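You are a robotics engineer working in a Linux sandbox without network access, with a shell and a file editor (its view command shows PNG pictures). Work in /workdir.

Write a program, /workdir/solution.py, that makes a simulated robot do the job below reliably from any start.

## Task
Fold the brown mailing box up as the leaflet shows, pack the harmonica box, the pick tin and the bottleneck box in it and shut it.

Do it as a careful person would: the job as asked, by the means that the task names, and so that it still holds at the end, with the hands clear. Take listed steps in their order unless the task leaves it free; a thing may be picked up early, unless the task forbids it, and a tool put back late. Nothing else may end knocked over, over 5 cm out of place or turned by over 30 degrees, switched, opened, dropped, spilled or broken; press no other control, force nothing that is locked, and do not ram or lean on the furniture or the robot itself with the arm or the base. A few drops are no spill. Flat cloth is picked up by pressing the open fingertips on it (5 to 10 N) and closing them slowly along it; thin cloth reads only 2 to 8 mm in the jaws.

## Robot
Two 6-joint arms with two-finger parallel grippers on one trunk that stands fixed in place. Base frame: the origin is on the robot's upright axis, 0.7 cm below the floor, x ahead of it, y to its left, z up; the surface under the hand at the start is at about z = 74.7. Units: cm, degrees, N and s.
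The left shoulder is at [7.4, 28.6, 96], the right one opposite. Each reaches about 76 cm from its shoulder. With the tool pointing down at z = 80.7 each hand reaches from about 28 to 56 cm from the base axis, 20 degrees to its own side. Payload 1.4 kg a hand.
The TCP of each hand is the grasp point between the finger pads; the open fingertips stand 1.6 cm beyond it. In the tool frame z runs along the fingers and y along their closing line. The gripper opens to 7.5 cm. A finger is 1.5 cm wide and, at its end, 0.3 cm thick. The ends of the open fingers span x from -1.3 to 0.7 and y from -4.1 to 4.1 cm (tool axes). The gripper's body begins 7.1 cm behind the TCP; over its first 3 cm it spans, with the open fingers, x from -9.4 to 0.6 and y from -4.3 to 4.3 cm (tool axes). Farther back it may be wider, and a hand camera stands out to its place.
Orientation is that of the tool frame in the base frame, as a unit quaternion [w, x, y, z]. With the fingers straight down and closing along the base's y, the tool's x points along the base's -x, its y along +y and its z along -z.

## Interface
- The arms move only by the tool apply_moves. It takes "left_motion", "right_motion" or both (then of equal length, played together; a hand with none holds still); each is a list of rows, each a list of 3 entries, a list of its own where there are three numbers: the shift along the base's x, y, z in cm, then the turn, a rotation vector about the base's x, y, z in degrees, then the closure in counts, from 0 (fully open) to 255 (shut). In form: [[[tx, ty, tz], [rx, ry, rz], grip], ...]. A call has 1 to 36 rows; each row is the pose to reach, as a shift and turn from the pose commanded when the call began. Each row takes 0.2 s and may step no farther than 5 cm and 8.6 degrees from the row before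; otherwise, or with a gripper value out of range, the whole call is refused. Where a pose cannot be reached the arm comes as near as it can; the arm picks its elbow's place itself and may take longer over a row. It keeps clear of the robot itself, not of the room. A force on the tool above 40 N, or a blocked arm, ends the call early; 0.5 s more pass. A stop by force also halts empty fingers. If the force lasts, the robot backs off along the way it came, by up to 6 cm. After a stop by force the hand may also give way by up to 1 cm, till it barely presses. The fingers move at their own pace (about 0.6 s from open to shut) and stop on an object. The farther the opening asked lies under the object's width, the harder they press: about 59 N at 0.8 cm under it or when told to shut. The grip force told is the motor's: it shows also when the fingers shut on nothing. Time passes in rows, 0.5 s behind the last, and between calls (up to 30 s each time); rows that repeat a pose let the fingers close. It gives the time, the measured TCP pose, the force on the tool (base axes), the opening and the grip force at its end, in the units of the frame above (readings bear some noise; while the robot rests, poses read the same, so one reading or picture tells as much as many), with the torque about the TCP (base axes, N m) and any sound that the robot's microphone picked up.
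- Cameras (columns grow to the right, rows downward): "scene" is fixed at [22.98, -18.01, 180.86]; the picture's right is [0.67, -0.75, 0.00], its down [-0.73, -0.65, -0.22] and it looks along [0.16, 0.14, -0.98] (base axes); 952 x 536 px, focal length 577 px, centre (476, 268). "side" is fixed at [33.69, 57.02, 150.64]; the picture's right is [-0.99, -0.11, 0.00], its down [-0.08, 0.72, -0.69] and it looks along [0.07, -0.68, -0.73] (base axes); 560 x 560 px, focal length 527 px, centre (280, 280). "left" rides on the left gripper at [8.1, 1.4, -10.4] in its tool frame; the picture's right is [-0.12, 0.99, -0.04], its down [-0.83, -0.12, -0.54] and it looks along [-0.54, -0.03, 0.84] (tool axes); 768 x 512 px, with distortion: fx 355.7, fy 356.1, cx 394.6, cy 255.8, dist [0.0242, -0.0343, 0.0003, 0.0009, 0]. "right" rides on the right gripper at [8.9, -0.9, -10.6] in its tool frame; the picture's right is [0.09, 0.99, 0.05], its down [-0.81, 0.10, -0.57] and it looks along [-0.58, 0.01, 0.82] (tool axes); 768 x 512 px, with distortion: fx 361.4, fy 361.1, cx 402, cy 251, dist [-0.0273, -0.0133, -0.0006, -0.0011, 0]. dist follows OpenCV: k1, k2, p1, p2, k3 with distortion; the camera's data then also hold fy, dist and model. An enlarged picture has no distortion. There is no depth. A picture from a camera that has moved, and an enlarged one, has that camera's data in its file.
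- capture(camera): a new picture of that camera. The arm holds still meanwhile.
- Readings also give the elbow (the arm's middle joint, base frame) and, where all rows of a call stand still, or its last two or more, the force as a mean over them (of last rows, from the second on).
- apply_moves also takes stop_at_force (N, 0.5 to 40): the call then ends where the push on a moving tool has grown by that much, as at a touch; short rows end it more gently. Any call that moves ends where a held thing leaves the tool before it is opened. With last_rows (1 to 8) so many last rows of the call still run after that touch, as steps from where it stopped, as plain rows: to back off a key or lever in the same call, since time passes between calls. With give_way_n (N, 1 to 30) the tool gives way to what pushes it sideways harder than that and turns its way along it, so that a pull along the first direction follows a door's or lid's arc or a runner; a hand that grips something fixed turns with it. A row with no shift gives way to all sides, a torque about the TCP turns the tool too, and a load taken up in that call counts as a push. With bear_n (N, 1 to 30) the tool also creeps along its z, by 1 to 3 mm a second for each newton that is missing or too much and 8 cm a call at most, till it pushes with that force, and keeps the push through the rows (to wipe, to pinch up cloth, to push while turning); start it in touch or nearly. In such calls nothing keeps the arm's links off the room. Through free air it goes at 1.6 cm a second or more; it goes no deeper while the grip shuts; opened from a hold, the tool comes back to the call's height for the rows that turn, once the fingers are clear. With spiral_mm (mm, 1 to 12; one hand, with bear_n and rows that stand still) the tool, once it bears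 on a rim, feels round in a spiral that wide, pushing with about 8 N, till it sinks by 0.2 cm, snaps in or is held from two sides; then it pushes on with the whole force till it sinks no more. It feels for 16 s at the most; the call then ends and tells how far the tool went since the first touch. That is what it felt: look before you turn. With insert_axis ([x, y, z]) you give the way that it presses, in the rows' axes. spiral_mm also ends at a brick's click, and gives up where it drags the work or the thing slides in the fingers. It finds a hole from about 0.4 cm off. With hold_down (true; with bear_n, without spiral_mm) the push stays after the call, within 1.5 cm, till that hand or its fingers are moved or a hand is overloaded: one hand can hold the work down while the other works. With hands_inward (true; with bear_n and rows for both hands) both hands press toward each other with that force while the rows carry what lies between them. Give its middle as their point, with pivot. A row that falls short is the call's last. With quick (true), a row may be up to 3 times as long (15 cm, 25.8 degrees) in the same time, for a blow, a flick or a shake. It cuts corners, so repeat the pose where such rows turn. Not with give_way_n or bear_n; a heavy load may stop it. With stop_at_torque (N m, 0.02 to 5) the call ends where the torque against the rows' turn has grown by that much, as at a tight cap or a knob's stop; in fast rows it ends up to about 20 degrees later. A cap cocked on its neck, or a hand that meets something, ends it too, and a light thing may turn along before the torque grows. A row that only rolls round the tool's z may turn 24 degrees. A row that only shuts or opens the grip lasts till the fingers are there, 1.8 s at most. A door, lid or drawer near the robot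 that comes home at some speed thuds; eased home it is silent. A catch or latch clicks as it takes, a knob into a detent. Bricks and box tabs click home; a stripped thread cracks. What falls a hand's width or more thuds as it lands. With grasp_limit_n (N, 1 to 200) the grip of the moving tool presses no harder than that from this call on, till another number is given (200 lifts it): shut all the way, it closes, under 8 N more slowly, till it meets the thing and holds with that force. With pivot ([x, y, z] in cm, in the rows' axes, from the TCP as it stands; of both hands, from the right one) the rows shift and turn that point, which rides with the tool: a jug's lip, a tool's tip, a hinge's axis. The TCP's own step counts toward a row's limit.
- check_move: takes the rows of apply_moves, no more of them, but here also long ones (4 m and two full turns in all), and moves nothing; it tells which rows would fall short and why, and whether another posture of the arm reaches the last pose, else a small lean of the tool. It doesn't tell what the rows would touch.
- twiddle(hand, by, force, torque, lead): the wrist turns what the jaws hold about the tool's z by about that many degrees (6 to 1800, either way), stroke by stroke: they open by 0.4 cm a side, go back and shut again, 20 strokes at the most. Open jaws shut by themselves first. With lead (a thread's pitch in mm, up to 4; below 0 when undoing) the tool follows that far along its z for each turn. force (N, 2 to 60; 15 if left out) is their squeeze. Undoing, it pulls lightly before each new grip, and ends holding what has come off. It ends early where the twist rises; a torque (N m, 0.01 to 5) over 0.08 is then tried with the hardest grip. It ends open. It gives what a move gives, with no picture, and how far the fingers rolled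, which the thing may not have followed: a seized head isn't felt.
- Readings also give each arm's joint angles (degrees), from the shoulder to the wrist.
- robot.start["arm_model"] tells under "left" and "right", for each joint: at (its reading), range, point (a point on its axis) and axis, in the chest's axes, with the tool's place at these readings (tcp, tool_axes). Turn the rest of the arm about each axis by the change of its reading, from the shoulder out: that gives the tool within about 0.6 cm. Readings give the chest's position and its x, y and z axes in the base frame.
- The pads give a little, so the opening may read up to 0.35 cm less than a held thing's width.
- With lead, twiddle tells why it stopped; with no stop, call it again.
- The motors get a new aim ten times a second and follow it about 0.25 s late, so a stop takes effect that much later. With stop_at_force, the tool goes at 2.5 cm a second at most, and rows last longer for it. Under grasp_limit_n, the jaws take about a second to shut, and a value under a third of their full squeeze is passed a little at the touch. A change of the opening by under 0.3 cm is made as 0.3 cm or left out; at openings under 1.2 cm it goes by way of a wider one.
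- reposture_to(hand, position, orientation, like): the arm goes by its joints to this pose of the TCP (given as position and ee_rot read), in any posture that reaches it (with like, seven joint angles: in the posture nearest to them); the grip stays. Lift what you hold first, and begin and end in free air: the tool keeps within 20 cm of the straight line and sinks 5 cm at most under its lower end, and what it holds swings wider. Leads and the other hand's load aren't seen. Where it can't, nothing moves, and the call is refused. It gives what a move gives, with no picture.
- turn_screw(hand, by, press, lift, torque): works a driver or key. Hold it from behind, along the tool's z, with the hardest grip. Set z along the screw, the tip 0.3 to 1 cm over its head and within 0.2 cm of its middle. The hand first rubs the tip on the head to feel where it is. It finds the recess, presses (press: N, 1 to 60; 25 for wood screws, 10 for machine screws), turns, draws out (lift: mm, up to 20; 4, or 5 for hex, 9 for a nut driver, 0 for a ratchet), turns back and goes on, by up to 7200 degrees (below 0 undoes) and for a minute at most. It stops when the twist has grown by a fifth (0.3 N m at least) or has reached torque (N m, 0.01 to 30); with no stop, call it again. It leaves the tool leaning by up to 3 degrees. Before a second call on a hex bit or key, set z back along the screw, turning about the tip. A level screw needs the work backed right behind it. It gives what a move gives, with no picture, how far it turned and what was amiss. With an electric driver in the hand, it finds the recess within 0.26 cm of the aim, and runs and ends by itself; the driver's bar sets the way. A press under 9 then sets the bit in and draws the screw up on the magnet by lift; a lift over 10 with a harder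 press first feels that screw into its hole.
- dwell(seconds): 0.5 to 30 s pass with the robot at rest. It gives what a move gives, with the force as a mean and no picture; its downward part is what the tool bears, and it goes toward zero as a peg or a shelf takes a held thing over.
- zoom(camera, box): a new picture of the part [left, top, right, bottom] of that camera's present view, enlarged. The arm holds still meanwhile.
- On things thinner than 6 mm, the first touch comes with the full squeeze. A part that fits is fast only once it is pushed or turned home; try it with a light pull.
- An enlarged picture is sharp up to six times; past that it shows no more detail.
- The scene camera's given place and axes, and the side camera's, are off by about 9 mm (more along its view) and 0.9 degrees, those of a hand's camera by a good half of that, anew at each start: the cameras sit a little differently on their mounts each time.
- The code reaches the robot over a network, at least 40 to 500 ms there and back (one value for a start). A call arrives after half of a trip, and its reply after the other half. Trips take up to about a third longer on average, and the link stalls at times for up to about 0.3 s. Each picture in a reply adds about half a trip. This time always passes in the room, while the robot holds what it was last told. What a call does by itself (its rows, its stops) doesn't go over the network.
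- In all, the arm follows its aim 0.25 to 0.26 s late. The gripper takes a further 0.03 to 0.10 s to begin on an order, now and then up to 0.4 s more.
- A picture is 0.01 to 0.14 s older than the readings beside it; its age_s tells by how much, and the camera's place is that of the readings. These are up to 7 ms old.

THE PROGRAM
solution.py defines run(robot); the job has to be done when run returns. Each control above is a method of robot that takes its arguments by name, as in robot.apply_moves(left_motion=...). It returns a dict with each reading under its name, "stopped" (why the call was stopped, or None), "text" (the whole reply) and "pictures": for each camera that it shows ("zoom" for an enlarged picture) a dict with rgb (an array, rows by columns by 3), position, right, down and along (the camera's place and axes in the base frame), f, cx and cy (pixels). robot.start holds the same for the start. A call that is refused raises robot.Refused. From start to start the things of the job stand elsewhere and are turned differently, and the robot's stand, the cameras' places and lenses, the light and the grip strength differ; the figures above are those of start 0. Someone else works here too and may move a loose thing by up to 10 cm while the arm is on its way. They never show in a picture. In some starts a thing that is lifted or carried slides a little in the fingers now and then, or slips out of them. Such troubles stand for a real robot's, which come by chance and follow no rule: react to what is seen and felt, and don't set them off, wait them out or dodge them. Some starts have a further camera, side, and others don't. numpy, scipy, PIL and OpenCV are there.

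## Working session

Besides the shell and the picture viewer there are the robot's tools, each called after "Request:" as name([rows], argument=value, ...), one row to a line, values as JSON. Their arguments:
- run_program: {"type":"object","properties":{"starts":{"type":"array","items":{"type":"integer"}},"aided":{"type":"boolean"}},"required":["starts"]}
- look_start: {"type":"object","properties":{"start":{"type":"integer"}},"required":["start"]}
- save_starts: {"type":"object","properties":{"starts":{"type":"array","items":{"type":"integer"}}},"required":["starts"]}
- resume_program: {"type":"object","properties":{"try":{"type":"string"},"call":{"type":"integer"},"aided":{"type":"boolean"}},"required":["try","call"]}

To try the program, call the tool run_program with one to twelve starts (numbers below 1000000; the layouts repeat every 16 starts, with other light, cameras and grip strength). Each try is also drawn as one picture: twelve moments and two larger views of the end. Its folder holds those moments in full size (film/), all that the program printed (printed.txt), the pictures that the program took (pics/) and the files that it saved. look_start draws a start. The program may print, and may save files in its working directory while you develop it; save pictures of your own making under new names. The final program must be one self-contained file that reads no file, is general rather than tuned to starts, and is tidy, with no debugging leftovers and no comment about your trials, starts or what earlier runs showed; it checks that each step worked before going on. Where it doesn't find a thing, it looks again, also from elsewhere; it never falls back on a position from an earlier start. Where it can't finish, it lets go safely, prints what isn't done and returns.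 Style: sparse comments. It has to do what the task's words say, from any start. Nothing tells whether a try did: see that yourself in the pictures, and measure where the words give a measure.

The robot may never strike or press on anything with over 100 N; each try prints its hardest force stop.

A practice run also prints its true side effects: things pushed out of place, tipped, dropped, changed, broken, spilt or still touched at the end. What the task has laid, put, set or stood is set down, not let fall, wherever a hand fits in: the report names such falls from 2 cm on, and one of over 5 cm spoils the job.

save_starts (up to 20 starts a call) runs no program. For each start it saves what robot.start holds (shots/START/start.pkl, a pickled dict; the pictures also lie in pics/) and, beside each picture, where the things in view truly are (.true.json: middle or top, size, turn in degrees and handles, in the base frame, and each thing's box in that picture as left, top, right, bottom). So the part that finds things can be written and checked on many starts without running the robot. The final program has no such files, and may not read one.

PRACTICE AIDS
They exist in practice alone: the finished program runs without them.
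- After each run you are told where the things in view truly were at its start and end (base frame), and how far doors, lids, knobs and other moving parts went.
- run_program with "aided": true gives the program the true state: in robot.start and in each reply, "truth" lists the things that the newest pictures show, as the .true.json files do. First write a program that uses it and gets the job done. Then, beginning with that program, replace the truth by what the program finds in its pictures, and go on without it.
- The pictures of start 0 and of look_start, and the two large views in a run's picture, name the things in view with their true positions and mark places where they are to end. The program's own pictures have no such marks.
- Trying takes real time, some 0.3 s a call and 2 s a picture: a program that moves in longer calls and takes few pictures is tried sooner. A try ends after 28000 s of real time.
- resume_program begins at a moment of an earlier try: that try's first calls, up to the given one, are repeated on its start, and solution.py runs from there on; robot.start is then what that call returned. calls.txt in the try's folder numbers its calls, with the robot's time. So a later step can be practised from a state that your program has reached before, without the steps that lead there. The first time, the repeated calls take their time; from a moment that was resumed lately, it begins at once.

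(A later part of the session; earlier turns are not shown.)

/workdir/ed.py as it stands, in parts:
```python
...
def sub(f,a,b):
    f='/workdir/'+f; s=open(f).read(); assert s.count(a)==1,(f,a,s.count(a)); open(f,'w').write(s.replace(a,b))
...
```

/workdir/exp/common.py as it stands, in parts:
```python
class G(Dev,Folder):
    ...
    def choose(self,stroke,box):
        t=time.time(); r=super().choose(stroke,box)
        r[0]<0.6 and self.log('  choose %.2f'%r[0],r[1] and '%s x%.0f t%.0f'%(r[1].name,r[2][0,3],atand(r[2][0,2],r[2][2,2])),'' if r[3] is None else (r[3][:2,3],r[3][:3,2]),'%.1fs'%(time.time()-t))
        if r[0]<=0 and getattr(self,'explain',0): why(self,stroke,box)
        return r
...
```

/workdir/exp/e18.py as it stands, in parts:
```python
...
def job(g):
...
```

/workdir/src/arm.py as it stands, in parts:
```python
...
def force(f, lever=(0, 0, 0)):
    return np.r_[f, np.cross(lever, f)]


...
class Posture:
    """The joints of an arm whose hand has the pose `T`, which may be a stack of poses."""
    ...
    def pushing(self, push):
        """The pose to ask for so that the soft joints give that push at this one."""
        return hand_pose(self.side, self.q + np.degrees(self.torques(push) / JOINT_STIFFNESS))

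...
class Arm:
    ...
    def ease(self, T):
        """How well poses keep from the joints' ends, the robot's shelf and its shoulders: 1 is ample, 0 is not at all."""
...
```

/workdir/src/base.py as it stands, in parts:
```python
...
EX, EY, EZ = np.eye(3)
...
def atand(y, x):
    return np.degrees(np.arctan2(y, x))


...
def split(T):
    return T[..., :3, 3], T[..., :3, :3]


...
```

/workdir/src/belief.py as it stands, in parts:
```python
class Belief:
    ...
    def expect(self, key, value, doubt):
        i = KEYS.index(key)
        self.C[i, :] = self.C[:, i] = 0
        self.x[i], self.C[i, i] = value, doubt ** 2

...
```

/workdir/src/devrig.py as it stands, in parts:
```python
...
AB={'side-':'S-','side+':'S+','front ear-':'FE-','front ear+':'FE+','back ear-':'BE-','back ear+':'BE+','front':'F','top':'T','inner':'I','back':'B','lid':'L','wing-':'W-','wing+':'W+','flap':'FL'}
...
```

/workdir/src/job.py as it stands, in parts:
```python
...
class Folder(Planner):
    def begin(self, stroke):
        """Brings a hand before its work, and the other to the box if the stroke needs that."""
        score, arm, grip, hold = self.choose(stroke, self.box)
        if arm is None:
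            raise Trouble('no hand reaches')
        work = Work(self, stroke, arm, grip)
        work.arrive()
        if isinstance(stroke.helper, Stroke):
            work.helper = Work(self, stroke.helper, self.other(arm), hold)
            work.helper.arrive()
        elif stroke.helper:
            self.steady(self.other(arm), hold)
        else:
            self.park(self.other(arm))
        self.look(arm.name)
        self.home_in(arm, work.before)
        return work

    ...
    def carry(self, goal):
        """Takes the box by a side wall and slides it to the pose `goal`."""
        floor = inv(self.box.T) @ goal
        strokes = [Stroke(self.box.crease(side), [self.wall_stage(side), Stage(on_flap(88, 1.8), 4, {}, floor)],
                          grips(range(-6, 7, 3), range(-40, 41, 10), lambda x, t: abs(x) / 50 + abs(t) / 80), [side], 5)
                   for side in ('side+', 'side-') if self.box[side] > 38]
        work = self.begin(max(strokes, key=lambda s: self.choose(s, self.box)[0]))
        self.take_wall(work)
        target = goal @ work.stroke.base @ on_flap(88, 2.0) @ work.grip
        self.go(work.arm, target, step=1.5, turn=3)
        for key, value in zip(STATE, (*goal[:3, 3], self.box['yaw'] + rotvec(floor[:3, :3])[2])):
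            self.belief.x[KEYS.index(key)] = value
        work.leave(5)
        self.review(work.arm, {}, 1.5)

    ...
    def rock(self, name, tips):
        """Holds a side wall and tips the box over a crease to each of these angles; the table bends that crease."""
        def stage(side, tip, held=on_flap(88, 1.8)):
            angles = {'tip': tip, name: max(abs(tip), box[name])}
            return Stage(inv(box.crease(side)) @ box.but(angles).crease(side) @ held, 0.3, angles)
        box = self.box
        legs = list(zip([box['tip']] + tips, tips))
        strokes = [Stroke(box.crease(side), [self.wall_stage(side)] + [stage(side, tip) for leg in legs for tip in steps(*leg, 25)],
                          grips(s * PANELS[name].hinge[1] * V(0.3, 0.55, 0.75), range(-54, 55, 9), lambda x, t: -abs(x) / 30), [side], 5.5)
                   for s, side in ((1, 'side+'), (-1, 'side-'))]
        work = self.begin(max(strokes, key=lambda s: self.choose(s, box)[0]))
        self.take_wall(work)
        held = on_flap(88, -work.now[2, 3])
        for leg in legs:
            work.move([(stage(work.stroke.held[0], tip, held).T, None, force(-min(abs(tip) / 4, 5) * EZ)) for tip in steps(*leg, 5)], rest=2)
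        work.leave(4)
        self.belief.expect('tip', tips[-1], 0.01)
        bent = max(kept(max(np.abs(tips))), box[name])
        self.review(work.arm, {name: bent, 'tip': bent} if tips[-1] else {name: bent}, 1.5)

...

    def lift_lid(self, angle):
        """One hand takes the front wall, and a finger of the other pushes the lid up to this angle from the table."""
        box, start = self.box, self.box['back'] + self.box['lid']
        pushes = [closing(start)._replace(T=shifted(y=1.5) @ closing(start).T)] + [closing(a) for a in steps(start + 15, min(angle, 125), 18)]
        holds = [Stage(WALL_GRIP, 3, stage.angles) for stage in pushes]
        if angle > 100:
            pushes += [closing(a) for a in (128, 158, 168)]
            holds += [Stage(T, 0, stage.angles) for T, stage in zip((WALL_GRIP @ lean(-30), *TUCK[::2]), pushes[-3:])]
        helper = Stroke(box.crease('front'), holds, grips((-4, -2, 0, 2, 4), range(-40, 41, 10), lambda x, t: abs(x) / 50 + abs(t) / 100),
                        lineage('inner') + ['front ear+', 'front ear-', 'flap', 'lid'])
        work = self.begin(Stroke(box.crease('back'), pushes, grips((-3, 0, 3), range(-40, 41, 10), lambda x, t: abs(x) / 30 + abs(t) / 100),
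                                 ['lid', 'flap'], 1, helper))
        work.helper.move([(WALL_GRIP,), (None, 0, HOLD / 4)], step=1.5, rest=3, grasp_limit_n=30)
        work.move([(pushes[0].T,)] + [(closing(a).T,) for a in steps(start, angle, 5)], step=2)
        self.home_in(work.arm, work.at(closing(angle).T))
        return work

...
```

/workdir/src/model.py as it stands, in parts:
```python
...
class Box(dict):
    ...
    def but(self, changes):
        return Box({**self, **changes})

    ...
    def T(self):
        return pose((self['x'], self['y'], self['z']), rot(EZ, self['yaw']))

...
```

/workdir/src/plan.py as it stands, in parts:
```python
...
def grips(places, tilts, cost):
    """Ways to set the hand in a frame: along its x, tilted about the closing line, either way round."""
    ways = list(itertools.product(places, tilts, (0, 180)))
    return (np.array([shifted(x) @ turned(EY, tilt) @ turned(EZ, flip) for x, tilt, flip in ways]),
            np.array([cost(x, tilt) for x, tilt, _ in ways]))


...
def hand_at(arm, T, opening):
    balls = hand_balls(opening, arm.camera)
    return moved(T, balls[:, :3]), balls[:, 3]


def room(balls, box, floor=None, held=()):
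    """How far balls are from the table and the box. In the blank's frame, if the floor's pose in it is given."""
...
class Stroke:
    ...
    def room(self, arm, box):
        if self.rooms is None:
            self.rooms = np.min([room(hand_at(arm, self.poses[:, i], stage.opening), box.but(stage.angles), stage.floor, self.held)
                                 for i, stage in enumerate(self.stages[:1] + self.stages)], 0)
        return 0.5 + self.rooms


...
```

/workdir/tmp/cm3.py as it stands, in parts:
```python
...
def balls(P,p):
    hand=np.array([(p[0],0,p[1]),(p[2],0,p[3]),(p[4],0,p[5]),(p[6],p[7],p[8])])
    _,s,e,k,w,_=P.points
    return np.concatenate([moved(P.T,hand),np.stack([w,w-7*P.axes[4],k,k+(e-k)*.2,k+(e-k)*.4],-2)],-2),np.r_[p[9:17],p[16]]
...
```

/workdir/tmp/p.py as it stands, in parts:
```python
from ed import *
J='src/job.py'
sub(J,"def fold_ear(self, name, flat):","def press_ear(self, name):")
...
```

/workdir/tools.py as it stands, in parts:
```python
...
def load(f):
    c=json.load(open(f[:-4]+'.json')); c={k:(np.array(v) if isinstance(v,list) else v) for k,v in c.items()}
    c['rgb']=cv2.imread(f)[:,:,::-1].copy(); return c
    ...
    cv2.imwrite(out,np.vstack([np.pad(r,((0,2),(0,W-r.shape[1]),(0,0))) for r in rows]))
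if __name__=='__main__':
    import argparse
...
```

```bash
cd /workdir && cat src/view.py src/belief.py src/devrig.py exp/common.py exp/e18.py mk.py dry.py
```

```text
# ---------------------------------------------------------------- pictures

class View:
    """A picture with its camera. `shift` (turn in degrees about `pivot`, then cm) corrects the camera's place."""

    def __init__(self, pic):
        self.rgb = np.asarray(pic['rgb'])
        self.h, self.w = self.rgb.shape[:2]
        u, _, vt = np.linalg.svd(np.column_stack([pic['right'], pic['down'], pic['along']]))
        self.R0, self.p0 = u @ vt, V(*pic['position'])
        self.f = V(pic['f'], pic.get('fy') or pic['f'])
        self.c = V(pic['cx'], pic['cy']) - 0.5
        self.dist = np.zeros(5) if pic.get('dist') is None else V(*pic['dist'])
        self.pivot = self.p0
        self.free = np.ones((self.h, self.w), np.uint8)
        self.place(np.zeros(6))
        log = np.log(cv2.GaussianBlur(self.rgb.astype(np.float32), (0, 0), 0.7) + 12)
        self.tones = log @ np.float32([[1 / 3, 1.4, 0.5], [1 / 3, -1.4, 0.5], [1 / 3, 0, -1.0]])

    def place(self, shift):
        self.shift = shift
        turn = from_rotvec(shift[:3])
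        self.R, self.p = turn @ self.R0, self.pivot + turn @ (self.p0 - self.pivot) + shift[3:]

    def project(self, P):
        d = (np.asarray(P, float) - self.p) @ self.R
        z = np.maximum(d[..., 2], 0.05)
        x, y = d[..., 0] / z, d[..., 1] / z
        k1, k2, p1, p2, k3 = self.dist
        r = np.minimum(x * x + y * y, 1.1 * ((self.c / self.f) ** 2).sum())
        s = 1 + r * (k1 + r * (k2 + r * k3))
        xc, yc = np.clip(x, -2, 2), np.clip(y, -2, 2)
        return self.c + self.f * np.stack([x * s + 2 * p1 * xc * yc + p2 * (r + 2 * xc * xc),
                                           y * s + 2 * p2 * xc * yc + p1 * (r + 2 * yc * yc)], -1)

    def rays(self, uv):
        xy = cv2.undistortPoints(((np.reshape(uv, (-1, 1, 2)) - self.c) / self.f), np.eye(3), self.dist)[:, 0]
        d = np.column_stack([xy, np.ones(len(xy))]) @ self.R.T
        return d / np.linalg.norm(d, axis=1)[:, None]

    def on_level(self, uv, z):
        d = self.rays(uv)
        return self.p + d * ((z - self.p[2]) / d[:, 2:])

    def sample(self, image, uv):
        uv = uv.astype(np.float32)
        return cv2.remap(image, uv[..., 0], uv[..., 1], cv2.INTER_LINEAR, borderMode=cv2.BORDER_REPLICATE)

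    def hide(self, points, margin=0.0):
        depth = (points - self.p) @ self.R[:, 2]
        if depth.max() > 1.5:
            hull = cv2.convexHull(np.clip(self.project(points[depth > 1]), -5000, 5000).astype(np.int32))
            cv2.fillConvexPoly(self.free, hull, 0)
            cv2.polylines(self.free, [hull], True, 0, int(min(2 * margin * self.f[0] / depth.max() + 3, 400)))

    def shows(self, uv):
        u, v = np.rint(np.clip(uv[..., 0], 0, self.w - 1)).astype(int), np.rint(np.clip(uv[..., 1], 0, self.h - 1)).astype(int)
        return (u > 2) & (u < self.w - 3) & (v > 2) & (v < self.h - 3) & (self.free[v, u] > 0)


class EdgeLines:
    """For each border sample of the box in a view: the picture's edges near it, and how it moves with the unknowns."""

    def __init__(self, view, box, basis, width):
        k, P, along, out, face = box.edges(view.p)
        uv = view.project(P)
        D = np.stack([view.project(P + 0.01 * e) - uv for e in np.eye(3)], -1) / 0.01
        t = np.einsum('nij,nj->ni', D, along)
        scale = view.f[0] / np.maximum((P - view.p) @ view.R[:, 2], 1)
        keep = view.shows(uv) & (np.linalg.norm(t, axis=1) > 0.2 * scale) & ((P - view.p) @ view.R[:, 2] > 2)
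        k, P, out, face, uv, D, t, scale = (a[keep] for a in (k, P, out, face, uv, D, t, scale))
        self.k, self.uv = k, uv
        self.weight = np.minimum(np.linalg.norm(t, axis=1) / scale, 1) * np.where(EDGE_CREASE[k] > 0, 0.4, 1.0)
        t = t / np.linalg.norm(t, axis=1)[:, None]
        n = t[:, ::-1] * [1, -1]
        n = n * np.where(np.einsum('ni,nij,nj->n', n, D, out) < 0, -1, 1)[:, None]
        self.n = n
        g = np.einsum('ni,nij->nj', n, D)
        self.J = np.hstack([np.einsum('nj,njk->nk', g, box.jacobian(k, P)),
                            -np.radians(np.cross(P - view.pivot - view.shift[3:], g)), -g]) @ basis
        self.sigma = np.hypot(0.6, scale * np.where(EDGE_CREASE[k] > 0, 0.09, 0.04))
        self.spread = np.linalg.norm(self.J, axis=1) * width
        self.at, self.strength = np.zeros((len(k), 6)), np.zeros((len(k), 6))
        if not len(k):
            return
        reach = int(np.clip(np.max(2.5 * self.spread + 3 * self.sigma), 8, 90))
        steps = np.arange(-reach - 3, reach + 4)
        grid = uv[:, None] + steps[None, :, None] * n[:, None]
        side = (np.clip(0.12 * scale, 1, 2.5)[:, None] * t)[:, None]
        profile = sum(view.sample(view.tones, grid + j * side) for j in range(-2, 3)) / 5
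        step = (profile[:, 4:] + profile[:, 3:-1] - profile[:, 1:-3] - profile[:, :-4]) / 2
        size = np.linalg.norm(step, axis=2)
        cut_shows = (EDGE_CREASE[k] == 0) & (-2 * HALF_CARD * (g * face).sum(1) > 1.0)
        size[cut_shows[:, None] & (step[:, :, 0] > 0)] *= 0.15
        a, b, c = size[:, :-2], size[:, 1:-1], size[:, 2:]
        peak = (b >= a) & (b > c) & view.shows(grid[:, 3:-3])
        floor = 0.03 + 2 * np.percentile(size, 35, axis=1)[:, None]
        strength = np.where(peak, b ** 3 / (b ** 3 + floor ** 3), 0)
        at = steps[3:-3] + np.clip(0.5 * (a - c) / np.minimum(a - 2 * b + c, -1e-6), -0.5, 0.5)
        rank = strength * np.exp(-0.5 * (at / (2 * self.spread + 4 * self.sigma)[:, None]) ** 2)
        best = np.argsort(-rank, 1)[:, :6]
        self.at, self.strength = np.take_along_axis(at, best, 1), np.take_along_axis(strength, best, 1)


CLUTTER = 0.12


def settle(lines, x, x0, blurs):
    """Robust least squares on edge candidates, from blurred to sharp; unknowns are in units of their doubt."""
    J, at, strength, sigma, weight = lines.J, lines.at, lines.strength, lines.sigma, lines.weight
    for blur in blurs:
        s = np.hypot(sigma, blur)
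        r = at - (J @ x)[:, None]
        like = strength * np.exp(-0.5 * (r / s[:, None]) ** 2)
        share = like / (like.sum(1) + CLUTTER)[:, None] * (0.35 * weight / s ** 2)[:, None]
        H = (J * share.sum(1)[:, None]).T @ J + np.eye(len(x))
        x = x + np.linalg.solve(H, J.T @ (share * r).sum(1) - (x - x0))
    like = (strength * np.exp(-0.5 * ((at - (J @ x)[:, None]) / s[:, None]) ** 2)).max(1)
    return x, H, like, 0.35 * weight @ np.log(1 + like / CLUTTER) - 0.5 * (x - x0) @ (x - x0)


class Fit:
    """Fits the box and the camera's shift to a view's edges; they are `mean` + `basis` @ x, with x of spread 1."""

    def __init__(self, view, mean, basis, start=None, tries=12):
        rng = np.random.default_rng(0)
        self.x = np.zeros(basis.shape[1]) if start is None else start
        stages = [(1.0, tries), (0.5, tries // 2), (0.2, tries // 4), (0.05, 1), (0.0, 1)]
        for width, starts in stages[0 if start is None else 2:]:
            self.put(view, mean + basis @ self.x)
            lines = EdgeLines(view, self.box, basis, width)
            blurs = [lines.spread * b for b in (0.7, 0.5, 0.35, 0.35, 0.25, 0.18, 0.12, 0.08, 0.05, 0.05)]
            runs = [settle(lines, rng.normal(size=len(self.x)) * width * 0.8 * (j > 1), -self.x,
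                           blurs[(0, 5, 2)[min(j, 2)]:]) for j in range(max(starts, 1))]
            step, self.H, like, self.score = max(runs, key=lambda r: r[3])
            self.x = self.x + step
        self.put(view, mean + basis @ self.x)
        cut, panel = lines.weight * (EDGE_CREASE[lines.k] == 0), EDGE_PANEL[lines.k]
        self.support = float(cut @ like / (cut.sum() + 1e-6))
        self.seen = dict(zip(NAMES, np.bincount(panel, cut, len(NAMES))))
        self.found = dict(zip(NAMES, np.bincount(panel, cut * like, len(NAMES))))

    def put(self, view, values):
        self.box = Box(zip(KEYS, values))
        view.place(values[len(KEYS):])


class Belief:
    """A Kalman estimate of the box, of both arms' errors and of where the cameras truly sit."""

    def __init__(self):
        mount, stand = np.r_[[0.4] * 3, [0.4] * 3], np.r_[[1.0] * 3, [0.9] * 3]
        parts = {'box': (0, np.full(len(KEYS), 0.1)), 'left arm': (ARM_ERROR, ARM_DOUBT), 'right arm': (ARM_ERROR, ARM_DOUBT),
                 'left': (0, mount), 'right': (0, mount), 'scene': (0, stand), 'side': (0, stand)}
        ends = np.cumsum([len(doubt) for _, doubt in parts.values()])
        self.part = {name: slice(end - len(parts[name][1]), end) for name, end in zip(parts, ends)}
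        self.x = np.concatenate([mean + 0 * doubt for mean, doubt in parts.values()])
        self.C = np.diag(np.concatenate([doubt for _, doubt in parts.values()]) ** 2)

    @property
    def box(self):
        return Box(zip(KEYS, self.x))

    def doubt(self, key):
        return np.sqrt(self.C.diagonal()[KEYS.index(key)])

    def expect(self, key, value, doubt):
        i = KEYS.index(key)
        self.C[i, :] = self.C[:, i] = 0
        self.x[i], self.C[i, i] = value, doubt ** 2

    def loosen(self, keys, doubt):
        for i in map(KEYS.index, keys):
            self.C[i, i] += doubt ** 2

    def measure(self, A, values, noise):
        gain = self.C @ A.T @ np.linalg.inv(A @ self.C @ A.T + noise ** 2 * np.eye(len(A)))
        self.x += gain @ (values - A @ self.x)
        self.C -= gain @ A @ self.C

    def tie(self, key, other):
        rows = np.eye(len(self.x))
        self.measure(rows[[KEYS.index(key)]] - rows[KEYS.index(other)], 0, 0.05)

    def prior(self, view):
        """Mean and basis of the box and the view's shift, and how the whole estimate follows them."""
        M = np.vstack([np.eye(len(self.x))[self.part['box']], view.terms])
        cov = M @ self.C @ M.T
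        cov[-6:, -6:] += view.scatter
        basis = np.linalg.cholesky(cov + 1e-8 * np.eye(len(cov)))
        return M @ self.x, basis, np.linalg.solve(basis, M @ self.C).T

    def absorb(self, view, guesses=(), least=0.35):
        """Takes in a view of the box; `guesses` are other states to start the search from."""
        mean, basis, follow = self.prior(view)
        fits = [Fit(view, mean, basis)]
        for guess in guesses:
            rows = [KEYS.index(k) for k in guess]
            start = np.linalg.lstsq(basis[rows], V(*guess.values()) - mean[rows], rcond=None)[0]
            fits.append(Fit(view, mean, basis, start))
        fit = max(fits, key=lambda f: f.score)
        fit.good = fit.support > least and sum(fit.found.values()) > 15
        if fit.good:
            self.x += follow @ fit.x
            self.C -= follow @ (np.eye(len(mean)) - np.linalg.inv(fit.H)) @ follow.T
        view.place((mean + basis @ fit.x * fit.good)[len(KEYS):])
        return fit


import pickle, time, base64, zlib
np.set_printoptions(suppress=True, precision=2, linewidth=220)
TR={'left side':'side-','right side':'side+','left front ear':'front ear-','right front ear':'front ear+','left back ear':'back ear-','right back ear':'back ear+','front wall':'front','wall top':'top','inner wall':'inner','back wall':'back','lid':'lid','left lid wing':'wing-','right lid wing':'wing+','lid flap':'flap'}
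AB={'side-':'S-','side+':'S+','front ear-':'FE-','front ear+':'FE+','back ear-':'BE-','back ear+':'BE+','front':'F','top':'T','inner':'I','back':'B','lid':'L','wing-':'W-','wing+':'W+','flap':'FL'}
def truebox(T):
    b=T['base']; B=Box(x=b['centre'][0],y=b['centre'][1],z=(b['centre'][2]+sum(b['foot_top_z']))/3-0.15,yaw=b['yaw'])
    for k,v in TR.items():
        if k in T: B[v]=T[k]['now']
    if b['tilt']>6 and B['back']>6:
        t=B['tip']=b['tilt']; B['x'],B['y'],_=B.at(0,-9.15*(1-cosd(t)),0); B['z']-=9.15*sind(t)
    return B
def draw(view,box,col=(0,255,0),im=None,r=20):
    if im is None: im=view.rgb[:,:,::-1].copy()
    k,P,*_=box.edges(view.p); UV=view.project(P)
    for kk,uv,ok in zip(k,UV,view.shows(UV)):
        if ok: cv2.circle(im,(int(uv[0]*16),int(uv[1]*16)),r,col if not EDGE_CREASE[kk] else (255,128,0),-1,cv2.LINE_AA,4)
    return im
SAVED=SYNC=None
class Dev:
    verbose=False
    def __init__(self, robot):
        self.truth={}; self.n=0; self.shots=[]; self.t=0; self.tag=''; self.fresh=set()
        if SAVED is None:
            super().__init__(robot)
        else:
            d=pickle.loads(zlib.decompress(base64.b64decode(SAVED)))
            def make(cls,v):
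                o=cls.__new__(cls); o.__dict__.update(v); return o
            self.robot=robot; self.belief=make(Belief,d.pop('belief'))
            b=self.belief
            if b.part['box'].stop<len(KEYS):
                b.part=Belief().part; b.x=np.insert(b.x,4,0); b.C=np.insert(np.insert(b.C,4,0,0),4,0,1); b.C[4,4]=1e-4
            self.left,self.right=self.arms=[make(Arm,a) for a in d.pop('arms')]
            self.fixed={k:make(View,v) for k,v in d.pop('fixed').items()}
            self.__dict__.update(d)
            for a in self.arms:
                a.__dict__.setdefault('astray',True); a.error=self.belief.x[self.belief.part[a.name+' arm']]
        if SYNC:
            self.n=SYNC[0]
            for a in self.arms:
                a.read(robot.start)
                if a.side in SYNC[1]: a.sent,a.wanted,a.wanted_opening,a.push=[np.array(v) for v in SYNC[1][a.side]]; a.wanted_opening=float(a.wanted_opening)
        self.take(robot.start)
    def mark(self,name):
        self.call('dwell',seconds=0.5)
        d={k:v for k,v in self.__dict__.items() if k not in('robot','left','right','shots','last_view','reply')}
        d['belief']=self.belief.__dict__; d['arms']=[a.__dict__ for a in self.arms]
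        d['fixed']={k:{a:b for a,b in v.__dict__.items() if a not in('rgb','tones','free')} for k,v in self.fixed.items()}
        open('mark_%s.txt'%name,'w').write(base64.b64encode(zlib.compress(pickle.dumps(d))).decode())
        self.log('MARK',name,self.n)
    def log(self,*a):
        with open('log.txt','a') as f: print(*a,file=f)
    def take(self,r):
        self.t=r.get('t',self.t); self.reply=r; self.fresh=set()
        for t in r.get('truth') or []:
            k=t['name'].replace('brown mailing box','').strip() or 'base'; self.truth[k]=t; self.fresh.add(TR.get(k,k))
    def call(self,control,**kw):
        self.n+=1
        r=super().call(control,**kw); self.take(r)
        if control not in('zoom','capture','check_move'):
            extra=[l for l in r['text'].split('\n') if not re.match(r'(None|stops so|t:|left_|right_|chest|left joints|right joints)',l)]
            if extra: self.log('   !! [%d]'%self.n,re.sub(r'\(the readings.*|out of reach, app.*?can:','',' / '.join(extra)))
        return r
    def play(self,arm,rows,options):
        ok=super().play(arm,rows,options); r=self.reply
        with open('moves.pkl','ab') as f: pickle.dump(dict(n=self.n,ok=ok,side=arm.side,sent=arm.sent,rows=rows,read=arm.reading,F=r[arm.name+'_contact_force'],Fm=arm.force,M=r[arm.name+'_moment'],tag=self.tag,w=arm.opening),f)
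        if self.verbose: self.state('')
        return ok
    def keep(self,view,cam,box=None):
        name='v%04d'%self.n
        cv2.imwrite(name+'.jpg',view.rgb[:,:,::-1] if box is None else draw(view,box),[1,85])
        self.shots.append(dict(n=self.n,cam=cam,tag=self.tag))
        pickle.dump(self.shots,open('shots.pkl','wb'))
    def look(self,camera,*a,**kw):
        before=(self.belief.x.copy(),self.belief.C.astype(np.float64))
        fit=super().look(camera,*a,**kw)
        v=self.last_view
        self.keep(v,camera,self.box)
        d={a:b for a,b in v.__dict__.items() if a not in('rgb','tones','free')}
        pickle.dump(dict(view=d,rgb=cv2.imencode('.jpg',v.rgb,[1,97,cv2.IMWRITE_JPEG_SAMPLING_FACTOR,0x111111])[1],free=cv2.imencode('.png',v.free)[1],before=before,truth=self.truth,fresh=self.fresh,a=a,kw=kw,cam=camera,tag=self.tag),open('f%04d.pkl'%self.n,'wb'))
        if fit.support<0.5 or not fit.good: self.log('   [%d] %s %.2f%s'%(self.n,camera,fit.support,'' if fit.good else ' BAD'))
        return fit
    def snap(self,tag=None,cam='scene',size=36,at=(0,0,3)):
        if tag is not None: self.tag=tag
        v=self.view(cam,*((self.box.at(*at),size) if cam in('scene','side') else ()))
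        self.keep(v,cam); self.state('snap')
    def state(self,note=''):
        b=self.box; s=''
        if 'base' in self.truth:
            T=truebox(self.truth); tl=self.truth['base']['tilt']
            s='box %.1f %.1f %.0f%s (%+.1f %+.1f %+.1f %+.0f) '%(T['x'],T['y'],T['yaw'],' TILT%d'%tl if tl else '',b['x']-T['x'],b['y']-T['y'],b['z']-T['z'],wrap(b['yaw']-T['yaw']))
            s+=' '.join('%s=%.0f%s%s'%(AB[k],T[k],'' if k in self.fresh else '?','(%.0f)'%b[k] if abs(b[k]-T[k])>3 and note[1:5]==' sup' else '') for k in AB if (abs(T[k])>0.6 or abs(b[k])>3) and (note or abs(T[k]-self.__dict__.get('was',T)[k])>0.5)); self.was=dict(T)
        else:
            s='est %.1f %.1f %.2f %.0f '%(b['x'],b['y'],b['z'],b['yaw'])+' '.join('%s=%.0f'%(AB[k],b[k]) for k in AB if abs(b[k])>2)
        f=lambda v,d:'['+' '.join('%.*f'%(d,x) for x in v)+']'
        self.log('[%d] %s %s:'%(self.n,self.tag,note),s,*['| %s%s F%s w%.1f'%(a.name[0].upper(),f((inv(b.T)@a.pose)[:3,3],1),f(a.force@b.T[:3,:3],0),a.opening) for a in self.arms if norm(a.tip-b.at(0,7,0))<30 and not (a.push==HOLD).all()])
    def adopt(self,keys=None,doubt=1.0):
        T=truebox(self.truth)
        for k in keys or [k for k in NAMES[1:] if k in self.fresh]: self.belief.expect(k,T[k],doubt)
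class G(Dev,Folder):
    def clear_of_things(self,balls): return 9+0*balls[0][...,0,0]
    def choose(self,stroke,box):
        t=time.time(); r=super().choose(stroke,box)
        r[0]<0.6 and self.log('  choose %.2f'%r[0],r[1] and '%s x%.0f t%.0f'%(r[1].name,r[2][0,3],atand(r[2][0,2],r[2][2,2])),'' if r[3] is None else (r[3][:2,3],r[3][:3,2]),'%.1fs'%(time.time()-t))
        if r[0]<=0 and getattr(self,'explain',0): why(self,stroke,box)
        return r
    def review(self,*a,**k):
        v=self.verbose; self.verbose=False
        super().review(*a,**k); self.verbose=v; self.state('R sup')
        T=truebox(self.truth); b=self.box
        bad=[k for k in KEYS if (k in self.fresh or k in STATE) and abs(wrap(T[k]-b[k]))>(1 if k in 'xyz' else 5)]
        if bad: self.log('  ADOPT',bad); self.adopt(bad,0.3)
    def regain(self,arm):
        if arm.astray:
            m=between(arm.sent,arm.reading); t=self.t; super().regain(arm)
    def travel(self,*a,**k):
        v=self.verbose; self.verbose=False
        super().travel(*a,**k); self.verbose=v
    def home_in(self,*a,**k):
        v=self.verbose; self.verbose=False
        super().home_in(*a,**k); self.verbose=v
def rework(g,arm,name):
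    base=g.box.crease(name)
    st=Stroke(base,[Stage(spot(0,2),1)],grips(np.arange(-7,7.1,0.5),range(-40,41,5),lambda x,t:0),[name])
    A=inv(g.box.T@base)@arm.aim
    return Work(g,st,arm,min(st.grips,key=lambda G:norm(between(G,A)[:3])+abs(G[0,3]-A[0,3])))
def boot(g):
    T=truebox(g.truth); L,R=g.arms
    for k,d in (('x',.05),('y',.05),('z',.05),('yaw',.5)): g.belief.expect(k,T[k],d)
    b=g.box; c=b.at(0,3,0)
    for a in (R,L):
        g.park(g.other(a))
        head=unit((c-V(6,30*a.side,0))*[1,1,0])
        for i,(t,yaw,h) in enumerate(((0.3,0,12),(0.3,60,9),(0.7,-50,6))):
            P=pose(c+EZ*h,frame(head*t-EZ,rot(EZ,yaw)@-head))
            while Posture(a.side,P).margin()<6: P=pose(-head)@P
            g.travel(a,P,7.5 if i==0 else 0); g.tag='cal'
            if i<2: g.sight_fingers(a) or g.log('no fingers')
            g.look(a.name)
    for cam in g.fixed: g.look(cam,centre=c,size=56)
    g.mark('boot')
def run(robot):
    g=G(robot)
    if STAGE is None: boot(g)
    try: job(g)
    except Exception as e:
        import traceback; g.log("TROUBLE",repr(e),traceback.format_exc().split("\n")[-5:-2])
def why(g,st,box=None):
    box=box or g.box
    for arm in g.arms:
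        P=box.T@st.poses; E=arm.ease(P)
        R=np.array([room(hand_at(arm,st.poses[:,i],s.opening),box.but(s.angles),s.floor,st.held) for i,s in enumerate(st.stages[:1]+st.stages)]).T+0.5
        i=np.argmax(np.minimum(E,R).min(1))
        g.log('  why',arm.name,'x%.0f t%.0f'%(st.grips[i][0,3],atand(st.grips[i][0,2],st.grips[i][2,2])),'ease',E[i].round(1),'room',R[i].round(1),'q',Posture(arm.side,P[i,np.argmin(E[i])]).q.round())
        if st.helper:
            _,H,s,c=g.holds(g.other(arm),st,box); H=H[:,-1]; G=gap(g.bulk(g.other(arm),box.T@H),g.bulk(arm,P[i]))
            for j in np.argsort(-s)[:3]: g.log('     hold',H[j][:3,3],H[j][:3,2],'s %.2f gap %.1f'%(s[j],G[j]))
def raise_flap(g,n,lean,angle=0):
    g.tag=n
    for _ in range(2):
        if g.box[n]<7: g.break_crease(n)
    if g.box[n]<7: raise Trouble('no break')
    if g.box[n]<38: g.stand_up(n,lean)
    if angle: g.overbend(n,angle)
def job(g):
    home=lambda: pose((39,6,g.box['z']),rot(EZ,178))
    order=[None,'boot','sides','ears','topped','rocked','rolled','back','wings','upright','shut']; at=order.index(STAGE)
    def due(name): return at<order.index(name)<=order.index(UNTIL)
    if due('sides'):
      raise_flap(g,'side+',110); g.tag='carry'; g.carry(home())
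      raise_flap(g,'side+',125,145); raise_flap(g,'side-',125,145); g.mark('sides')
    if due('ears'):
      for n in ('front ear+','front ear-','back ear+','back ear-'): g.tag=n; g.fold_ear(n)
      g.mark('ears')
    if due('topped'): raise_flap(g,'top',95,118); g.mark('topped')
    if due('rocked'): g.tag='rock'; g.rock('front',[-55,0]); g.mark('rocked')
    if due('rolled'): g.verbose=True; g.tag='roll'; g.roll_front(); g.verbose=False; g.mark('rolled')
    if due('back'): g.tag='press'; g.press_ear('back ear+'); g.press_ear('back ear-'); g.tag='rock'; g.rock('back',[55,0]); g.tag='back'; g.raise_back(); g.tag='tip'; g.rock('back',[g.box['back']+5]); g.mark('back')
    if due('wings'):
      raise_flap(g,'wing-',125,172); raise_flap(g,'wing+',125,172); raise_flap(g,'flap',130); g.mark('wings')
    if due('upright'): g.tag='untip'; g.rock('back',[0]); g.mark('upright')
    if due('shut'): g.verbose=True; g.tag='shut'; g.shut(); g.call('dwell',seconds=30); g.snap('c','side',30,(0,3,5)); g.mark('shut')
import sys,glob,os,re,py_compile
args=sys.argv[1:]; mark=None
if '-m' in args:
    i=args.index('-m'); mark=args[i+1]; del args[i:i+2]
parts=['base','model','arm','view','belief','rig']+[p for p in ('plan','find','job') if os.path.exists(f'/workdir/src/{p}.py')]+['devrig']
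s=''.join(open(f'/workdir/src/{p}.py').read() for p in parts)
if mark:
    run,name,*call=mark.split(':'); d=glob.glob(f'/workdir/runs/{run}*')[0]
    s+='SAVED=%r\nSTAGE=%r\n'%(open(f'{d}/mark_{name}.txt').read(),name)
    if call:
        import pickle
        f=open(d+'/moves.pkl','rb'); last={}
        try:
            while True:
                m=pickle.load(f)
                if m['n']<=int(call[0]): last[m['side']]=[m['sent'].tolist(),m['rows'][-1][0].tolist(),float(m['rows'][-1][1]),m['rows'][-1][2].tolist()]
        except EOFError: pass
        s+='SYNC=%r\n'%((int(call[0]),last),)
    print(d,re.search(r'MARK %s (\d+)'%name,open(d+'/log.txt').read()).group(0))
else: s+='STAGE=None\n'
for a in args: s+=open(a).read() if os.path.exists(a) else a+'\n'
open('/workdir/solution.py','w').write(s); py_compile.compile('/workdir/solution.py',doraise=True)
"""Kinematic dry run of solution.py's job() on a layout: no pictures, strokes do what is expected."""
import sys,os,pickle,json,glob,types
os.makedirs('/workdir/tmp/dry',exist_ok=True); os.chdir('/workdir/tmp/dry')
exec(compile(open('/workdir/solution.py').read(),'/workdir/solution.py','exec'))
class Fake:
    Refused=Exception
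    def __init__(s,k):
        s.start=pickle.load(open(f'/workdir/shots/{k}/start.pkl','rb'))
        s.start['truth']=[t for f in glob.glob(f'/workdir/shots/{k}/**/*.true.json',recursive=True) for t in json.load(open(f))['things']]
class Dry(G):
    rows=0; explain=1
    def log(s,*a): print(*a)
    def call(s,*a,**k): return {'text':'','stopped':None}
    def play(s,arm,rows,options):
        prev=arm.sent
        for T,_,push in rows:
            P=Posture(arm.side,T).pushing(push); d=between(prev@pose(-TIP),P@pose(-TIP)); prev=P; Dry.rows+=1
            if norm(d[3:])>5 or norm(d[:3])>8.6: print('  LONG ROW',s.tag,d)
            if arm.ease(P)<-0.3: print('  TIGHT',s.tag,'%.2f'%arm.ease(P),Posture(arm.side,P).q.round()); break
        arm.wanted,arm.wanted_opening,arm.push=rows[-1]; arm.reading=arm.wanted; arm.sent=Posture(arm.side,arm.wanted).pushing(arm.push); arm.opening=max(arm.wanted_opening,0.3); Dry.rows+=4
        return True
    def look(s,*a,**k): return types.SimpleNamespace(good=True)
    def snap(s,*a,**k): pass
    def state(s,*a): pass
    def mark(s,name): print('MARK',name,'t=%.0f'%(Dry.rows*.2))
    def sight_fingers(s,a): return True
    def adopt(s,*a,**k): pass
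    def review(s,arm,expected,*a,**k):
        for n,v in expected.items(): s.belief.expect(n,v,1)
for k in sys.argv[1:]:
    print('==',k); g=Dry(Fake(int(k)))
    if STAGE is None: boot(g)
    try: job(g)
    except Trouble as e: print('TROUBLE',g.tag,e)
```

```bash
cd /workdir && cat ed.py py dev.py | head -80; ls tmp | head -80; cat tmp/top.py
```

```text
import re
def sub(f,a,b):
    f='/workdir/'+f; s=open(f).read(); assert s.count(a)==1,(f,a,s.count(a)); open(f,'w').write(s.replace(a,b))
def method(f,text,after=None):
    """replace (or add) the def that text begins with"""
    f='/workdir/'+f; s=open(f).read(); text=text.strip('\n')+'\n'
    ind,name=re.match(r'( *)((?:def|class) \w+)\b',text).groups()
    def span(name):
        m=re.search(r'^%s%s\b'%(ind,name),s,re.M)
        if not m: return None
        e=re.compile(r'\n+(?= {0,%d}\S)|\n*\Z'%len(ind)).search(s,m.end())
        return m.start(),e.start()+1
    sp=span(name)
    if sp: s=s[:sp[0]]+text+s[sp[1]:]
    else:
        k=span('(?:def|class) '+after)[1] if after else len(s)
        s=s[:k]+('\n' if ind else '\n\n')+text+s[k:]
    open(f,'w').write(s)
def drop(f,name,ind='    '):
    f='/workdir/'+f; s=open(f).read()
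    m=re.search(r'\n+%s(def|class) %s\b'%(ind,name),s); e=re.compile(r'\n+(?= {0,%d}\S)|\n*\Z'%len(ind)).search(s,m.end())
    open(f,'w').write(s[:m.start()]+s[e.start():])
#!/bin/bash
cd /workdir; OMP_NUM_THREADS=1 OPENBLAS_NUM_THREADS=1 PYTHONPATH=/workdir:$PYTHONPATH python3 "$@"
import sys,os; sys.path.insert(0,'/workdir')
from tools import *
for f in ['base','model','arm','view','belief','rig','plan','find','job','devrig']:
    if os.path.exists(f'/workdir/src/{f}.py'): exec(compile(open(f'/workdir/src/{f}.py').read(),f'/workdir/src/{f}.py','exec'))
a.py
cal.pkl
cal.py
cal2.py
cm.py
cm2.py
cm3.py
cm4.py
cm5.py
dry
e.py
geo.py
hf.pkl
map.py
map2.py
p.py
rect.png
rect.py
rect2.py
sc0.png
sc1.png
sc2.png
sc3.png
t.py
tips.py
top.py
v.png
z0.png
z1.png
from dev import *
ims=[];lab=[]
for s in range(16):
    st=pickle.load(open(f'shots/{s}/start.pkl','rb'))
    T={t['name']:t for f in glob.glob(f'shots/{s}/pics/*.true.json') for t in (lambda j: j if isinstance(j,list) else j['things'])(json.load(open(f)))}
    z=T['brown mailing box']['centre'][2]-0.15
    v=View(st['pictures']['scene'])
    X,Y=np.meshgrid(np.arange(95,0,-0.3),np.arange(70,-70,-0.3),indexing='ij')
    im=v.sample(v.rgb,v.project(np.stack([X,Y,z+0*X],-1)))[:,:,::-1].copy()
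    px=lambda x,y:(int((70-y)/0.3),int((95-x)/0.3))
    for sd in (1,-1): cv2.circle(im,px(6,30*sd),int(52/0.3),(0,255,0),1)
    for x in (20,40,60): cv2.line(im,px(x,70),px(x,64),(255,255,255),1); cv2.line(im,px(x,1),px(x,-1),(255,255,255),1)
    ims.append(im); lab.append(str(s))
sheet(ims,4,316,'tmp/v.png',lab)
print([k for k in T if 'mailing' not in k])
```

```bash
cd /workdir && cat > tmp/e.py <<'EOF'
from ed import *
sub('src/job.py','''    def begin(self, stroke):
        """Brings a hand before its work, and the other to the box if the stroke needs that."""
        score, arm, grip, hold = self.choose(stroke, self.box)
''','''    def best(self, strokes, box):
        return max([(*self.choose(stroke, box), stroke) for stroke in strokes], key=lambda option: option[0])

    def begin(self, *strokes):
        """Brings a hand before the best of these strokes, and the other to the box if the stroke needs that."""
        score, arm, grip, hold, stroke = self.best(strokes, self.box)
''')
sub('src/job.py',"work = self.begin(max(strokes, key=lambda s: self.choose(s, self.box)[0]))","work = self.begin(*strokes)")
sub('src/job.py',"work = self.begin(max(strokes, key=lambda s: self.choose(s, box)[0]))","work = self.begin(*strokes)")
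EOF
./py tmp/e.py
cat > fmap.py <<'EOF'
"""Feasibility of every stroke of the job over box poses."""
from dev import *
import time, multiprocessing as mp
class Got(Exception): pass
class Fake:
    start=pickle.load(open('/workdir/shots/7/start.pkl','rb'))
class M(Folder):
    def begin(s,*strokes,**k): raise Got(strokes)
    def clear_of_things(s,balls): return 9+0*balls[0][...,0,0]
g=M(Fake()); L=[]
def st(tag,f,*a,**after):
    try: getattr(g,f)(*a)
    except Got as e: L.append((tag,e.args[0],g.box))
def put(**k):
    for n,v in k.items(): g.belief.expect(n,v,1)
S=lambda n,v: g.belief.expect(n,v,1)
put(z=74,x=38,y=5,yaw=180)
for n in('side+','side-'):
    st('br'+AB[n],'break_crease',n); S(n,12); st('up'+AB[n],'stand_up',n,125); S(n,65); st('ov'+AB[n],'overbend',n,145); S(n,75)
for n in ('front ear+','front ear-','back ear+','back ear-'): st(AB[n],'fold_ear',n); S(n,77)
n='top'; st('brT','break_crease',n); S(n,12); st('upT','stand_up',n,95); S(n,48); st('ovT','overbend',n,118); S(n,52)
st('rockF','rock','front',[-55,0]); S('front',24); st('roll','roll_front')
for n in ('front', 'top', 'inner', 'side+', 'side-', 'front ear+', 'front ear-'): S(n,89)
for n in ('back ear+','back ear-'): st('pr'+AB[n],'press_ear',n); S(n,92)
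st('rockB','rock','back',[55,0]); S('back',16); st('back','lift_lid',100); S('back',45); st('tip','rock','back',[50]); S('tip',45)
for n in('wing+','wing-','flap'):
    st('br'+AB[n],'break_crease',n); S(n,12); st('up'+AB[n],'stand_up',n,125); S(n,66)
    if n!='flap': st('ov'+AB[n],'overbend',n,172); S(n,93)
st('untip','rock','back',[0]); S('tip',0); st('shut','lift_lid',130)
def one(p):
    out=[]
    for tag,strokes,box in L:
        out.append(g.best(strokes,box.but(dict(zip(('x','y','yaw'),p))))[0])
    return out
if __name__=='__main__':
    xs,ys,yaws=[eval(a) for a in sys.argv[1:4]]
    if len(sys.argv)>4: L=[l for l in L if re.fullmatch(sys.argv[4],l[0])]
    t=time.time(); one((38,5,180)); one((38,5,180)); print(time.time()-t)
    P=list(itertools.product(xs,ys,yaws))
    with mp.Pool(2) as pool: R=np.array(pool.map(one,P))
    pickle.dump(([l[0] for l in L],P,R),open('tmp/fmap.pkl','wb'))
    for i in np.argsort((R<=0.05).sum(1)*3+np.maximum(0.5-R,0).sum(1))[:18]:
        print(P[i],' '.join('%s=%.1f'%(l[0],r) for l,r in zip(L,R[i]) if r<0.4))
EOF
time ./py fmap.py "(30,33,36,39,42)" "(-8,-4,0,4,8,12)" "(165,180,195,210)"
```

```text
3.5507864952087402
(39, 0, 180) brT=0.2
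(39, 4, 180) BE-=0.0 brT=0.2
(39, 8, 180) BE-=0.0 brT=0.2
(42, -8, 165) FE-=0.0 brT=0.2 shut=0.2
(39, -4, 180) FE-=0.0 brT=0.2 shut=0.2
(42, -4, 165) FE-=0.0 brT=0.2 shut=0.1
(39, -8, 180) FE-=0.0 brT=0.2 shut=0.2
(39, 12, 180) FE-=0.1 BE-=0.0 brT=0.2
(36, 4, 180) brS+=0.1 upS+=0.1 FE+=0.1 BE+=0.1 brT=0.0 brW+=0.3
(36, -4, 180) brS+=0.1 upS+=0.1 FE+=0.1 BE+=0.1 brT=0.0 brW+=0.1
(42, 12, 180) FE-=0.0 BE-=0.0 brT=0.2
(42, 8, 180) FE-=0.0 BE-=0.0 brT=0.2
(42, 4, 180) FE-=0.0 BE-=0.0 brT=0.2
(42, 0, 180) FE-=0.0 BE-=0.0 brT=0.2 shut=0.2
(42, 0, 165) FE-=0.0 BE-=0.0 brT=0.2 shut=0.2
(42, 4, 165) FE-=0.0 BE-=0.0 brT=0.2 shut=0.2
(42, -4, 180) FE-=0.0 BE-=0.0 brT=0.2 shut=0.2
(39, -4, 195) FE+=0.0 FE-=0.3 BE-=0.0 brT=0.1
real	1m10.720s
user	2m10.723s
sys	0m0.641s
```

```bash
cd /workdir && cat > tmp/w.py <<'EOF'
from fmap import *
def why(g,st,box):
    for arm in g.arms:
        P=box.T@st.poses; E=arm.ease(P)
        for i,s in enumerate(st.stages,1):
            if s.press: E[:,i]=np.minimum(E[:,i],arm.ease(Posture(arm.side,P[:,i]).pushing(force(-s.press*EZ))))
        R=np.array([room(hand_at(arm,st.poses[:,i],s.opening),box.but(s.angles),s.floor,st.held) for i,s in enumerate(st.stages[:1]+st.stages)]).T+0.5
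        i=np.argmax(np.minimum(E,R).min(1))
        print('  why',arm.name,'x%.0f t%.0f'%(st.grips[i][0,3],atand(st.grips[i][0,2],st.grips[i][2,2])),'ease',E[i].round(1),'room',R[i].round(1),'q',Posture(arm.side,P[i,np.argmin(E[i])]).q.round(),'str %.1f'%Posture(arm.side,P[i,np.argmin(E[i])]).stretch)
for a in sys.argv[1:]:
    tag,p=a.split('@'); p=eval(p)
    for t,strokes,box in L:
        if t==tag:
            b=box.but(dict(zip(('x','y','yaw'),p))); print(a,'%.2f'%g.best(strokes,b)[0])
            for s in strokes: why(g,s,b)
EOF
./py tmp/w.py brT@36,4,180 brT@39,4,180 brT@33,4,180 brS+@34,4,180 upS+@34,4,180 BE-@39,4,180 FE+@35,4,180 shut@39,-4,180 shut@34,4,180
```

```text
brT@36,4,180 0.00
  why left x0 t-15 ease [1.7 0.3 1.3] room [ 2.6  1.6 -0. ] q [-16.  25. 131.   9.  -1. -16.] str 26.8
  why right x2 t-15 ease [-1.3 -1.3  0.3] room [ 1.7  1.2 -0.9] q [  69.   86.   14.   78.   15. -111.] str 52.9
brT@39,4,180 0.24
  why left x2 t-15 ease [2.2 0.7 1.7] room [2.  1.6 0.2] q [-15.  27. 127.  11.  -1. -15.] str 28.3
  why right x2 t-15 ease [-1.9 -1.9  0.1] room [ 1.7  1.2 -0.9] q [  67.   86.   14.   77.   15. -114.] str 53.9
brT@33,4,180 0.00
  why left x2 t-7 ease [ 0.9 -0.1  0.8] room [ 2.4  1.6 -0.3] q [-17.  23. 134.  15.   1. -17.] str 25.8
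  why right x2 t-15 ease [-0.9 -0.9 -0.4] room [ 1.7  1.2 -0.9] q [  72.   86.   14.   79.   15. -108.] str 52.0
brS+@34,4,180 0.00
  why left x-6 t-15 ease [-0.6 -0.5  0.9] room [2.8 1.2 0.8] q [-61.  35. 114.  43. -10.  28.] str 33.1
  why right x4 t15 ease [-0.6 -0.5 -0.4] room [2.8 1.2 0.8] q [ 67.  51.  84.  58.   8. -21.] str 42.2
upS+@34,4,180 0.00
  why left x-6 t-15 ease [-0.6 -0.5  0.5] room [4.6 1.3 2.6] q [-61.  33. 112.  47. -10.  27.] str 33.7
  why right x0 t0 ease [-0.5 -0.7 -0.4] room [5.3 1.8 2.4] q [ 67.  45.  94.  40.   3. -23.] str 39.5
BE-@39,4,180 0.00
  why left x1 t-90 ease [-4.9 -4.2 -4.2 -4.1 -4.1 -4.1 -4.1 -4.1] room [3.9 2.2 1.  1.  1.  1.3 1.  0.7] q [ -36.   81.   14.   98.    9. -125.] str 59.9
  why right x1 t-45 ease [ 1.6  2.   4.5  5.8  4.4  3.8  3.5 -0.3] room [5.8 2.9 4.1 4.1 4.1 3.  3.6 2.5] q [44. 73. 34. 83. 35. 89.] str 50.8
FE+@35,4,180 0.00
  why left x1 t-45 ease [-0.1  0.2  1.7  2.8  2.7  1.4  0.5  0. ] room [3.2 0.5 2.4 3.5 3.3 3.1 3.3 3.2] q [ 20.  19. 158.   9.  47. -62.] str 16.0
  why right x1 t-90 ease [-0.7 -0.5 -0.7 -0.3  0.6  0.4  0.4  0.5] room [4.4 4.1 3.8 3.8 3.8 3.9 3.3 2.2] q [ 75.  76.  19.  81.  14. -16.] str 51.6
shut@39,-4,180 0.19
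  why left x-3 t40 ease [-11.  -10.7  -7.6  -4.8  -2.5  -0.6   0.   -0.   -0.4  -0.5] room [ 0.7  0.5 -0.1 -0.4 -0.1 -0.   0.2  0.2  0.3  0.2] q [-78.  85.  14. 114. -47. 103.] str 72.1
  why right x0 t20 ease [3.7 3.7 4.  4.2 4.7 4.6 4.3 4.2 3.3 3. ] room [5.8 4.9 3.9 4.  3.6 4.3 5.7 5.9 6.9 6.1] q [ 34.  24. 117.   5. -11.  42.] str 31.9
shut@34,4,180 0.74
  why left x-3 t40 ease [-6.7 -6.5 -3.4 -2.7 -0.3  0.7  0.5  0.4 -0.  -0.3] room [ 0.7  0.5 -0.1 -0.4 -0.1 -0.   0.2  0.2  0.3  0.2] q [-81.  84.  14. 118. -46.  99.] str 63.6
  why right x-3 t0 ease [2.6 2.5 2.8 3.7 4.6 4.4 4.2 4.1 2.9 2.4] room [5.2 5.  3.5 3.  3.2 4.4 5.1 5.1 5.1 5.1] q [ 44.  33. 102.  24. -20.  48.] str 37.2
```

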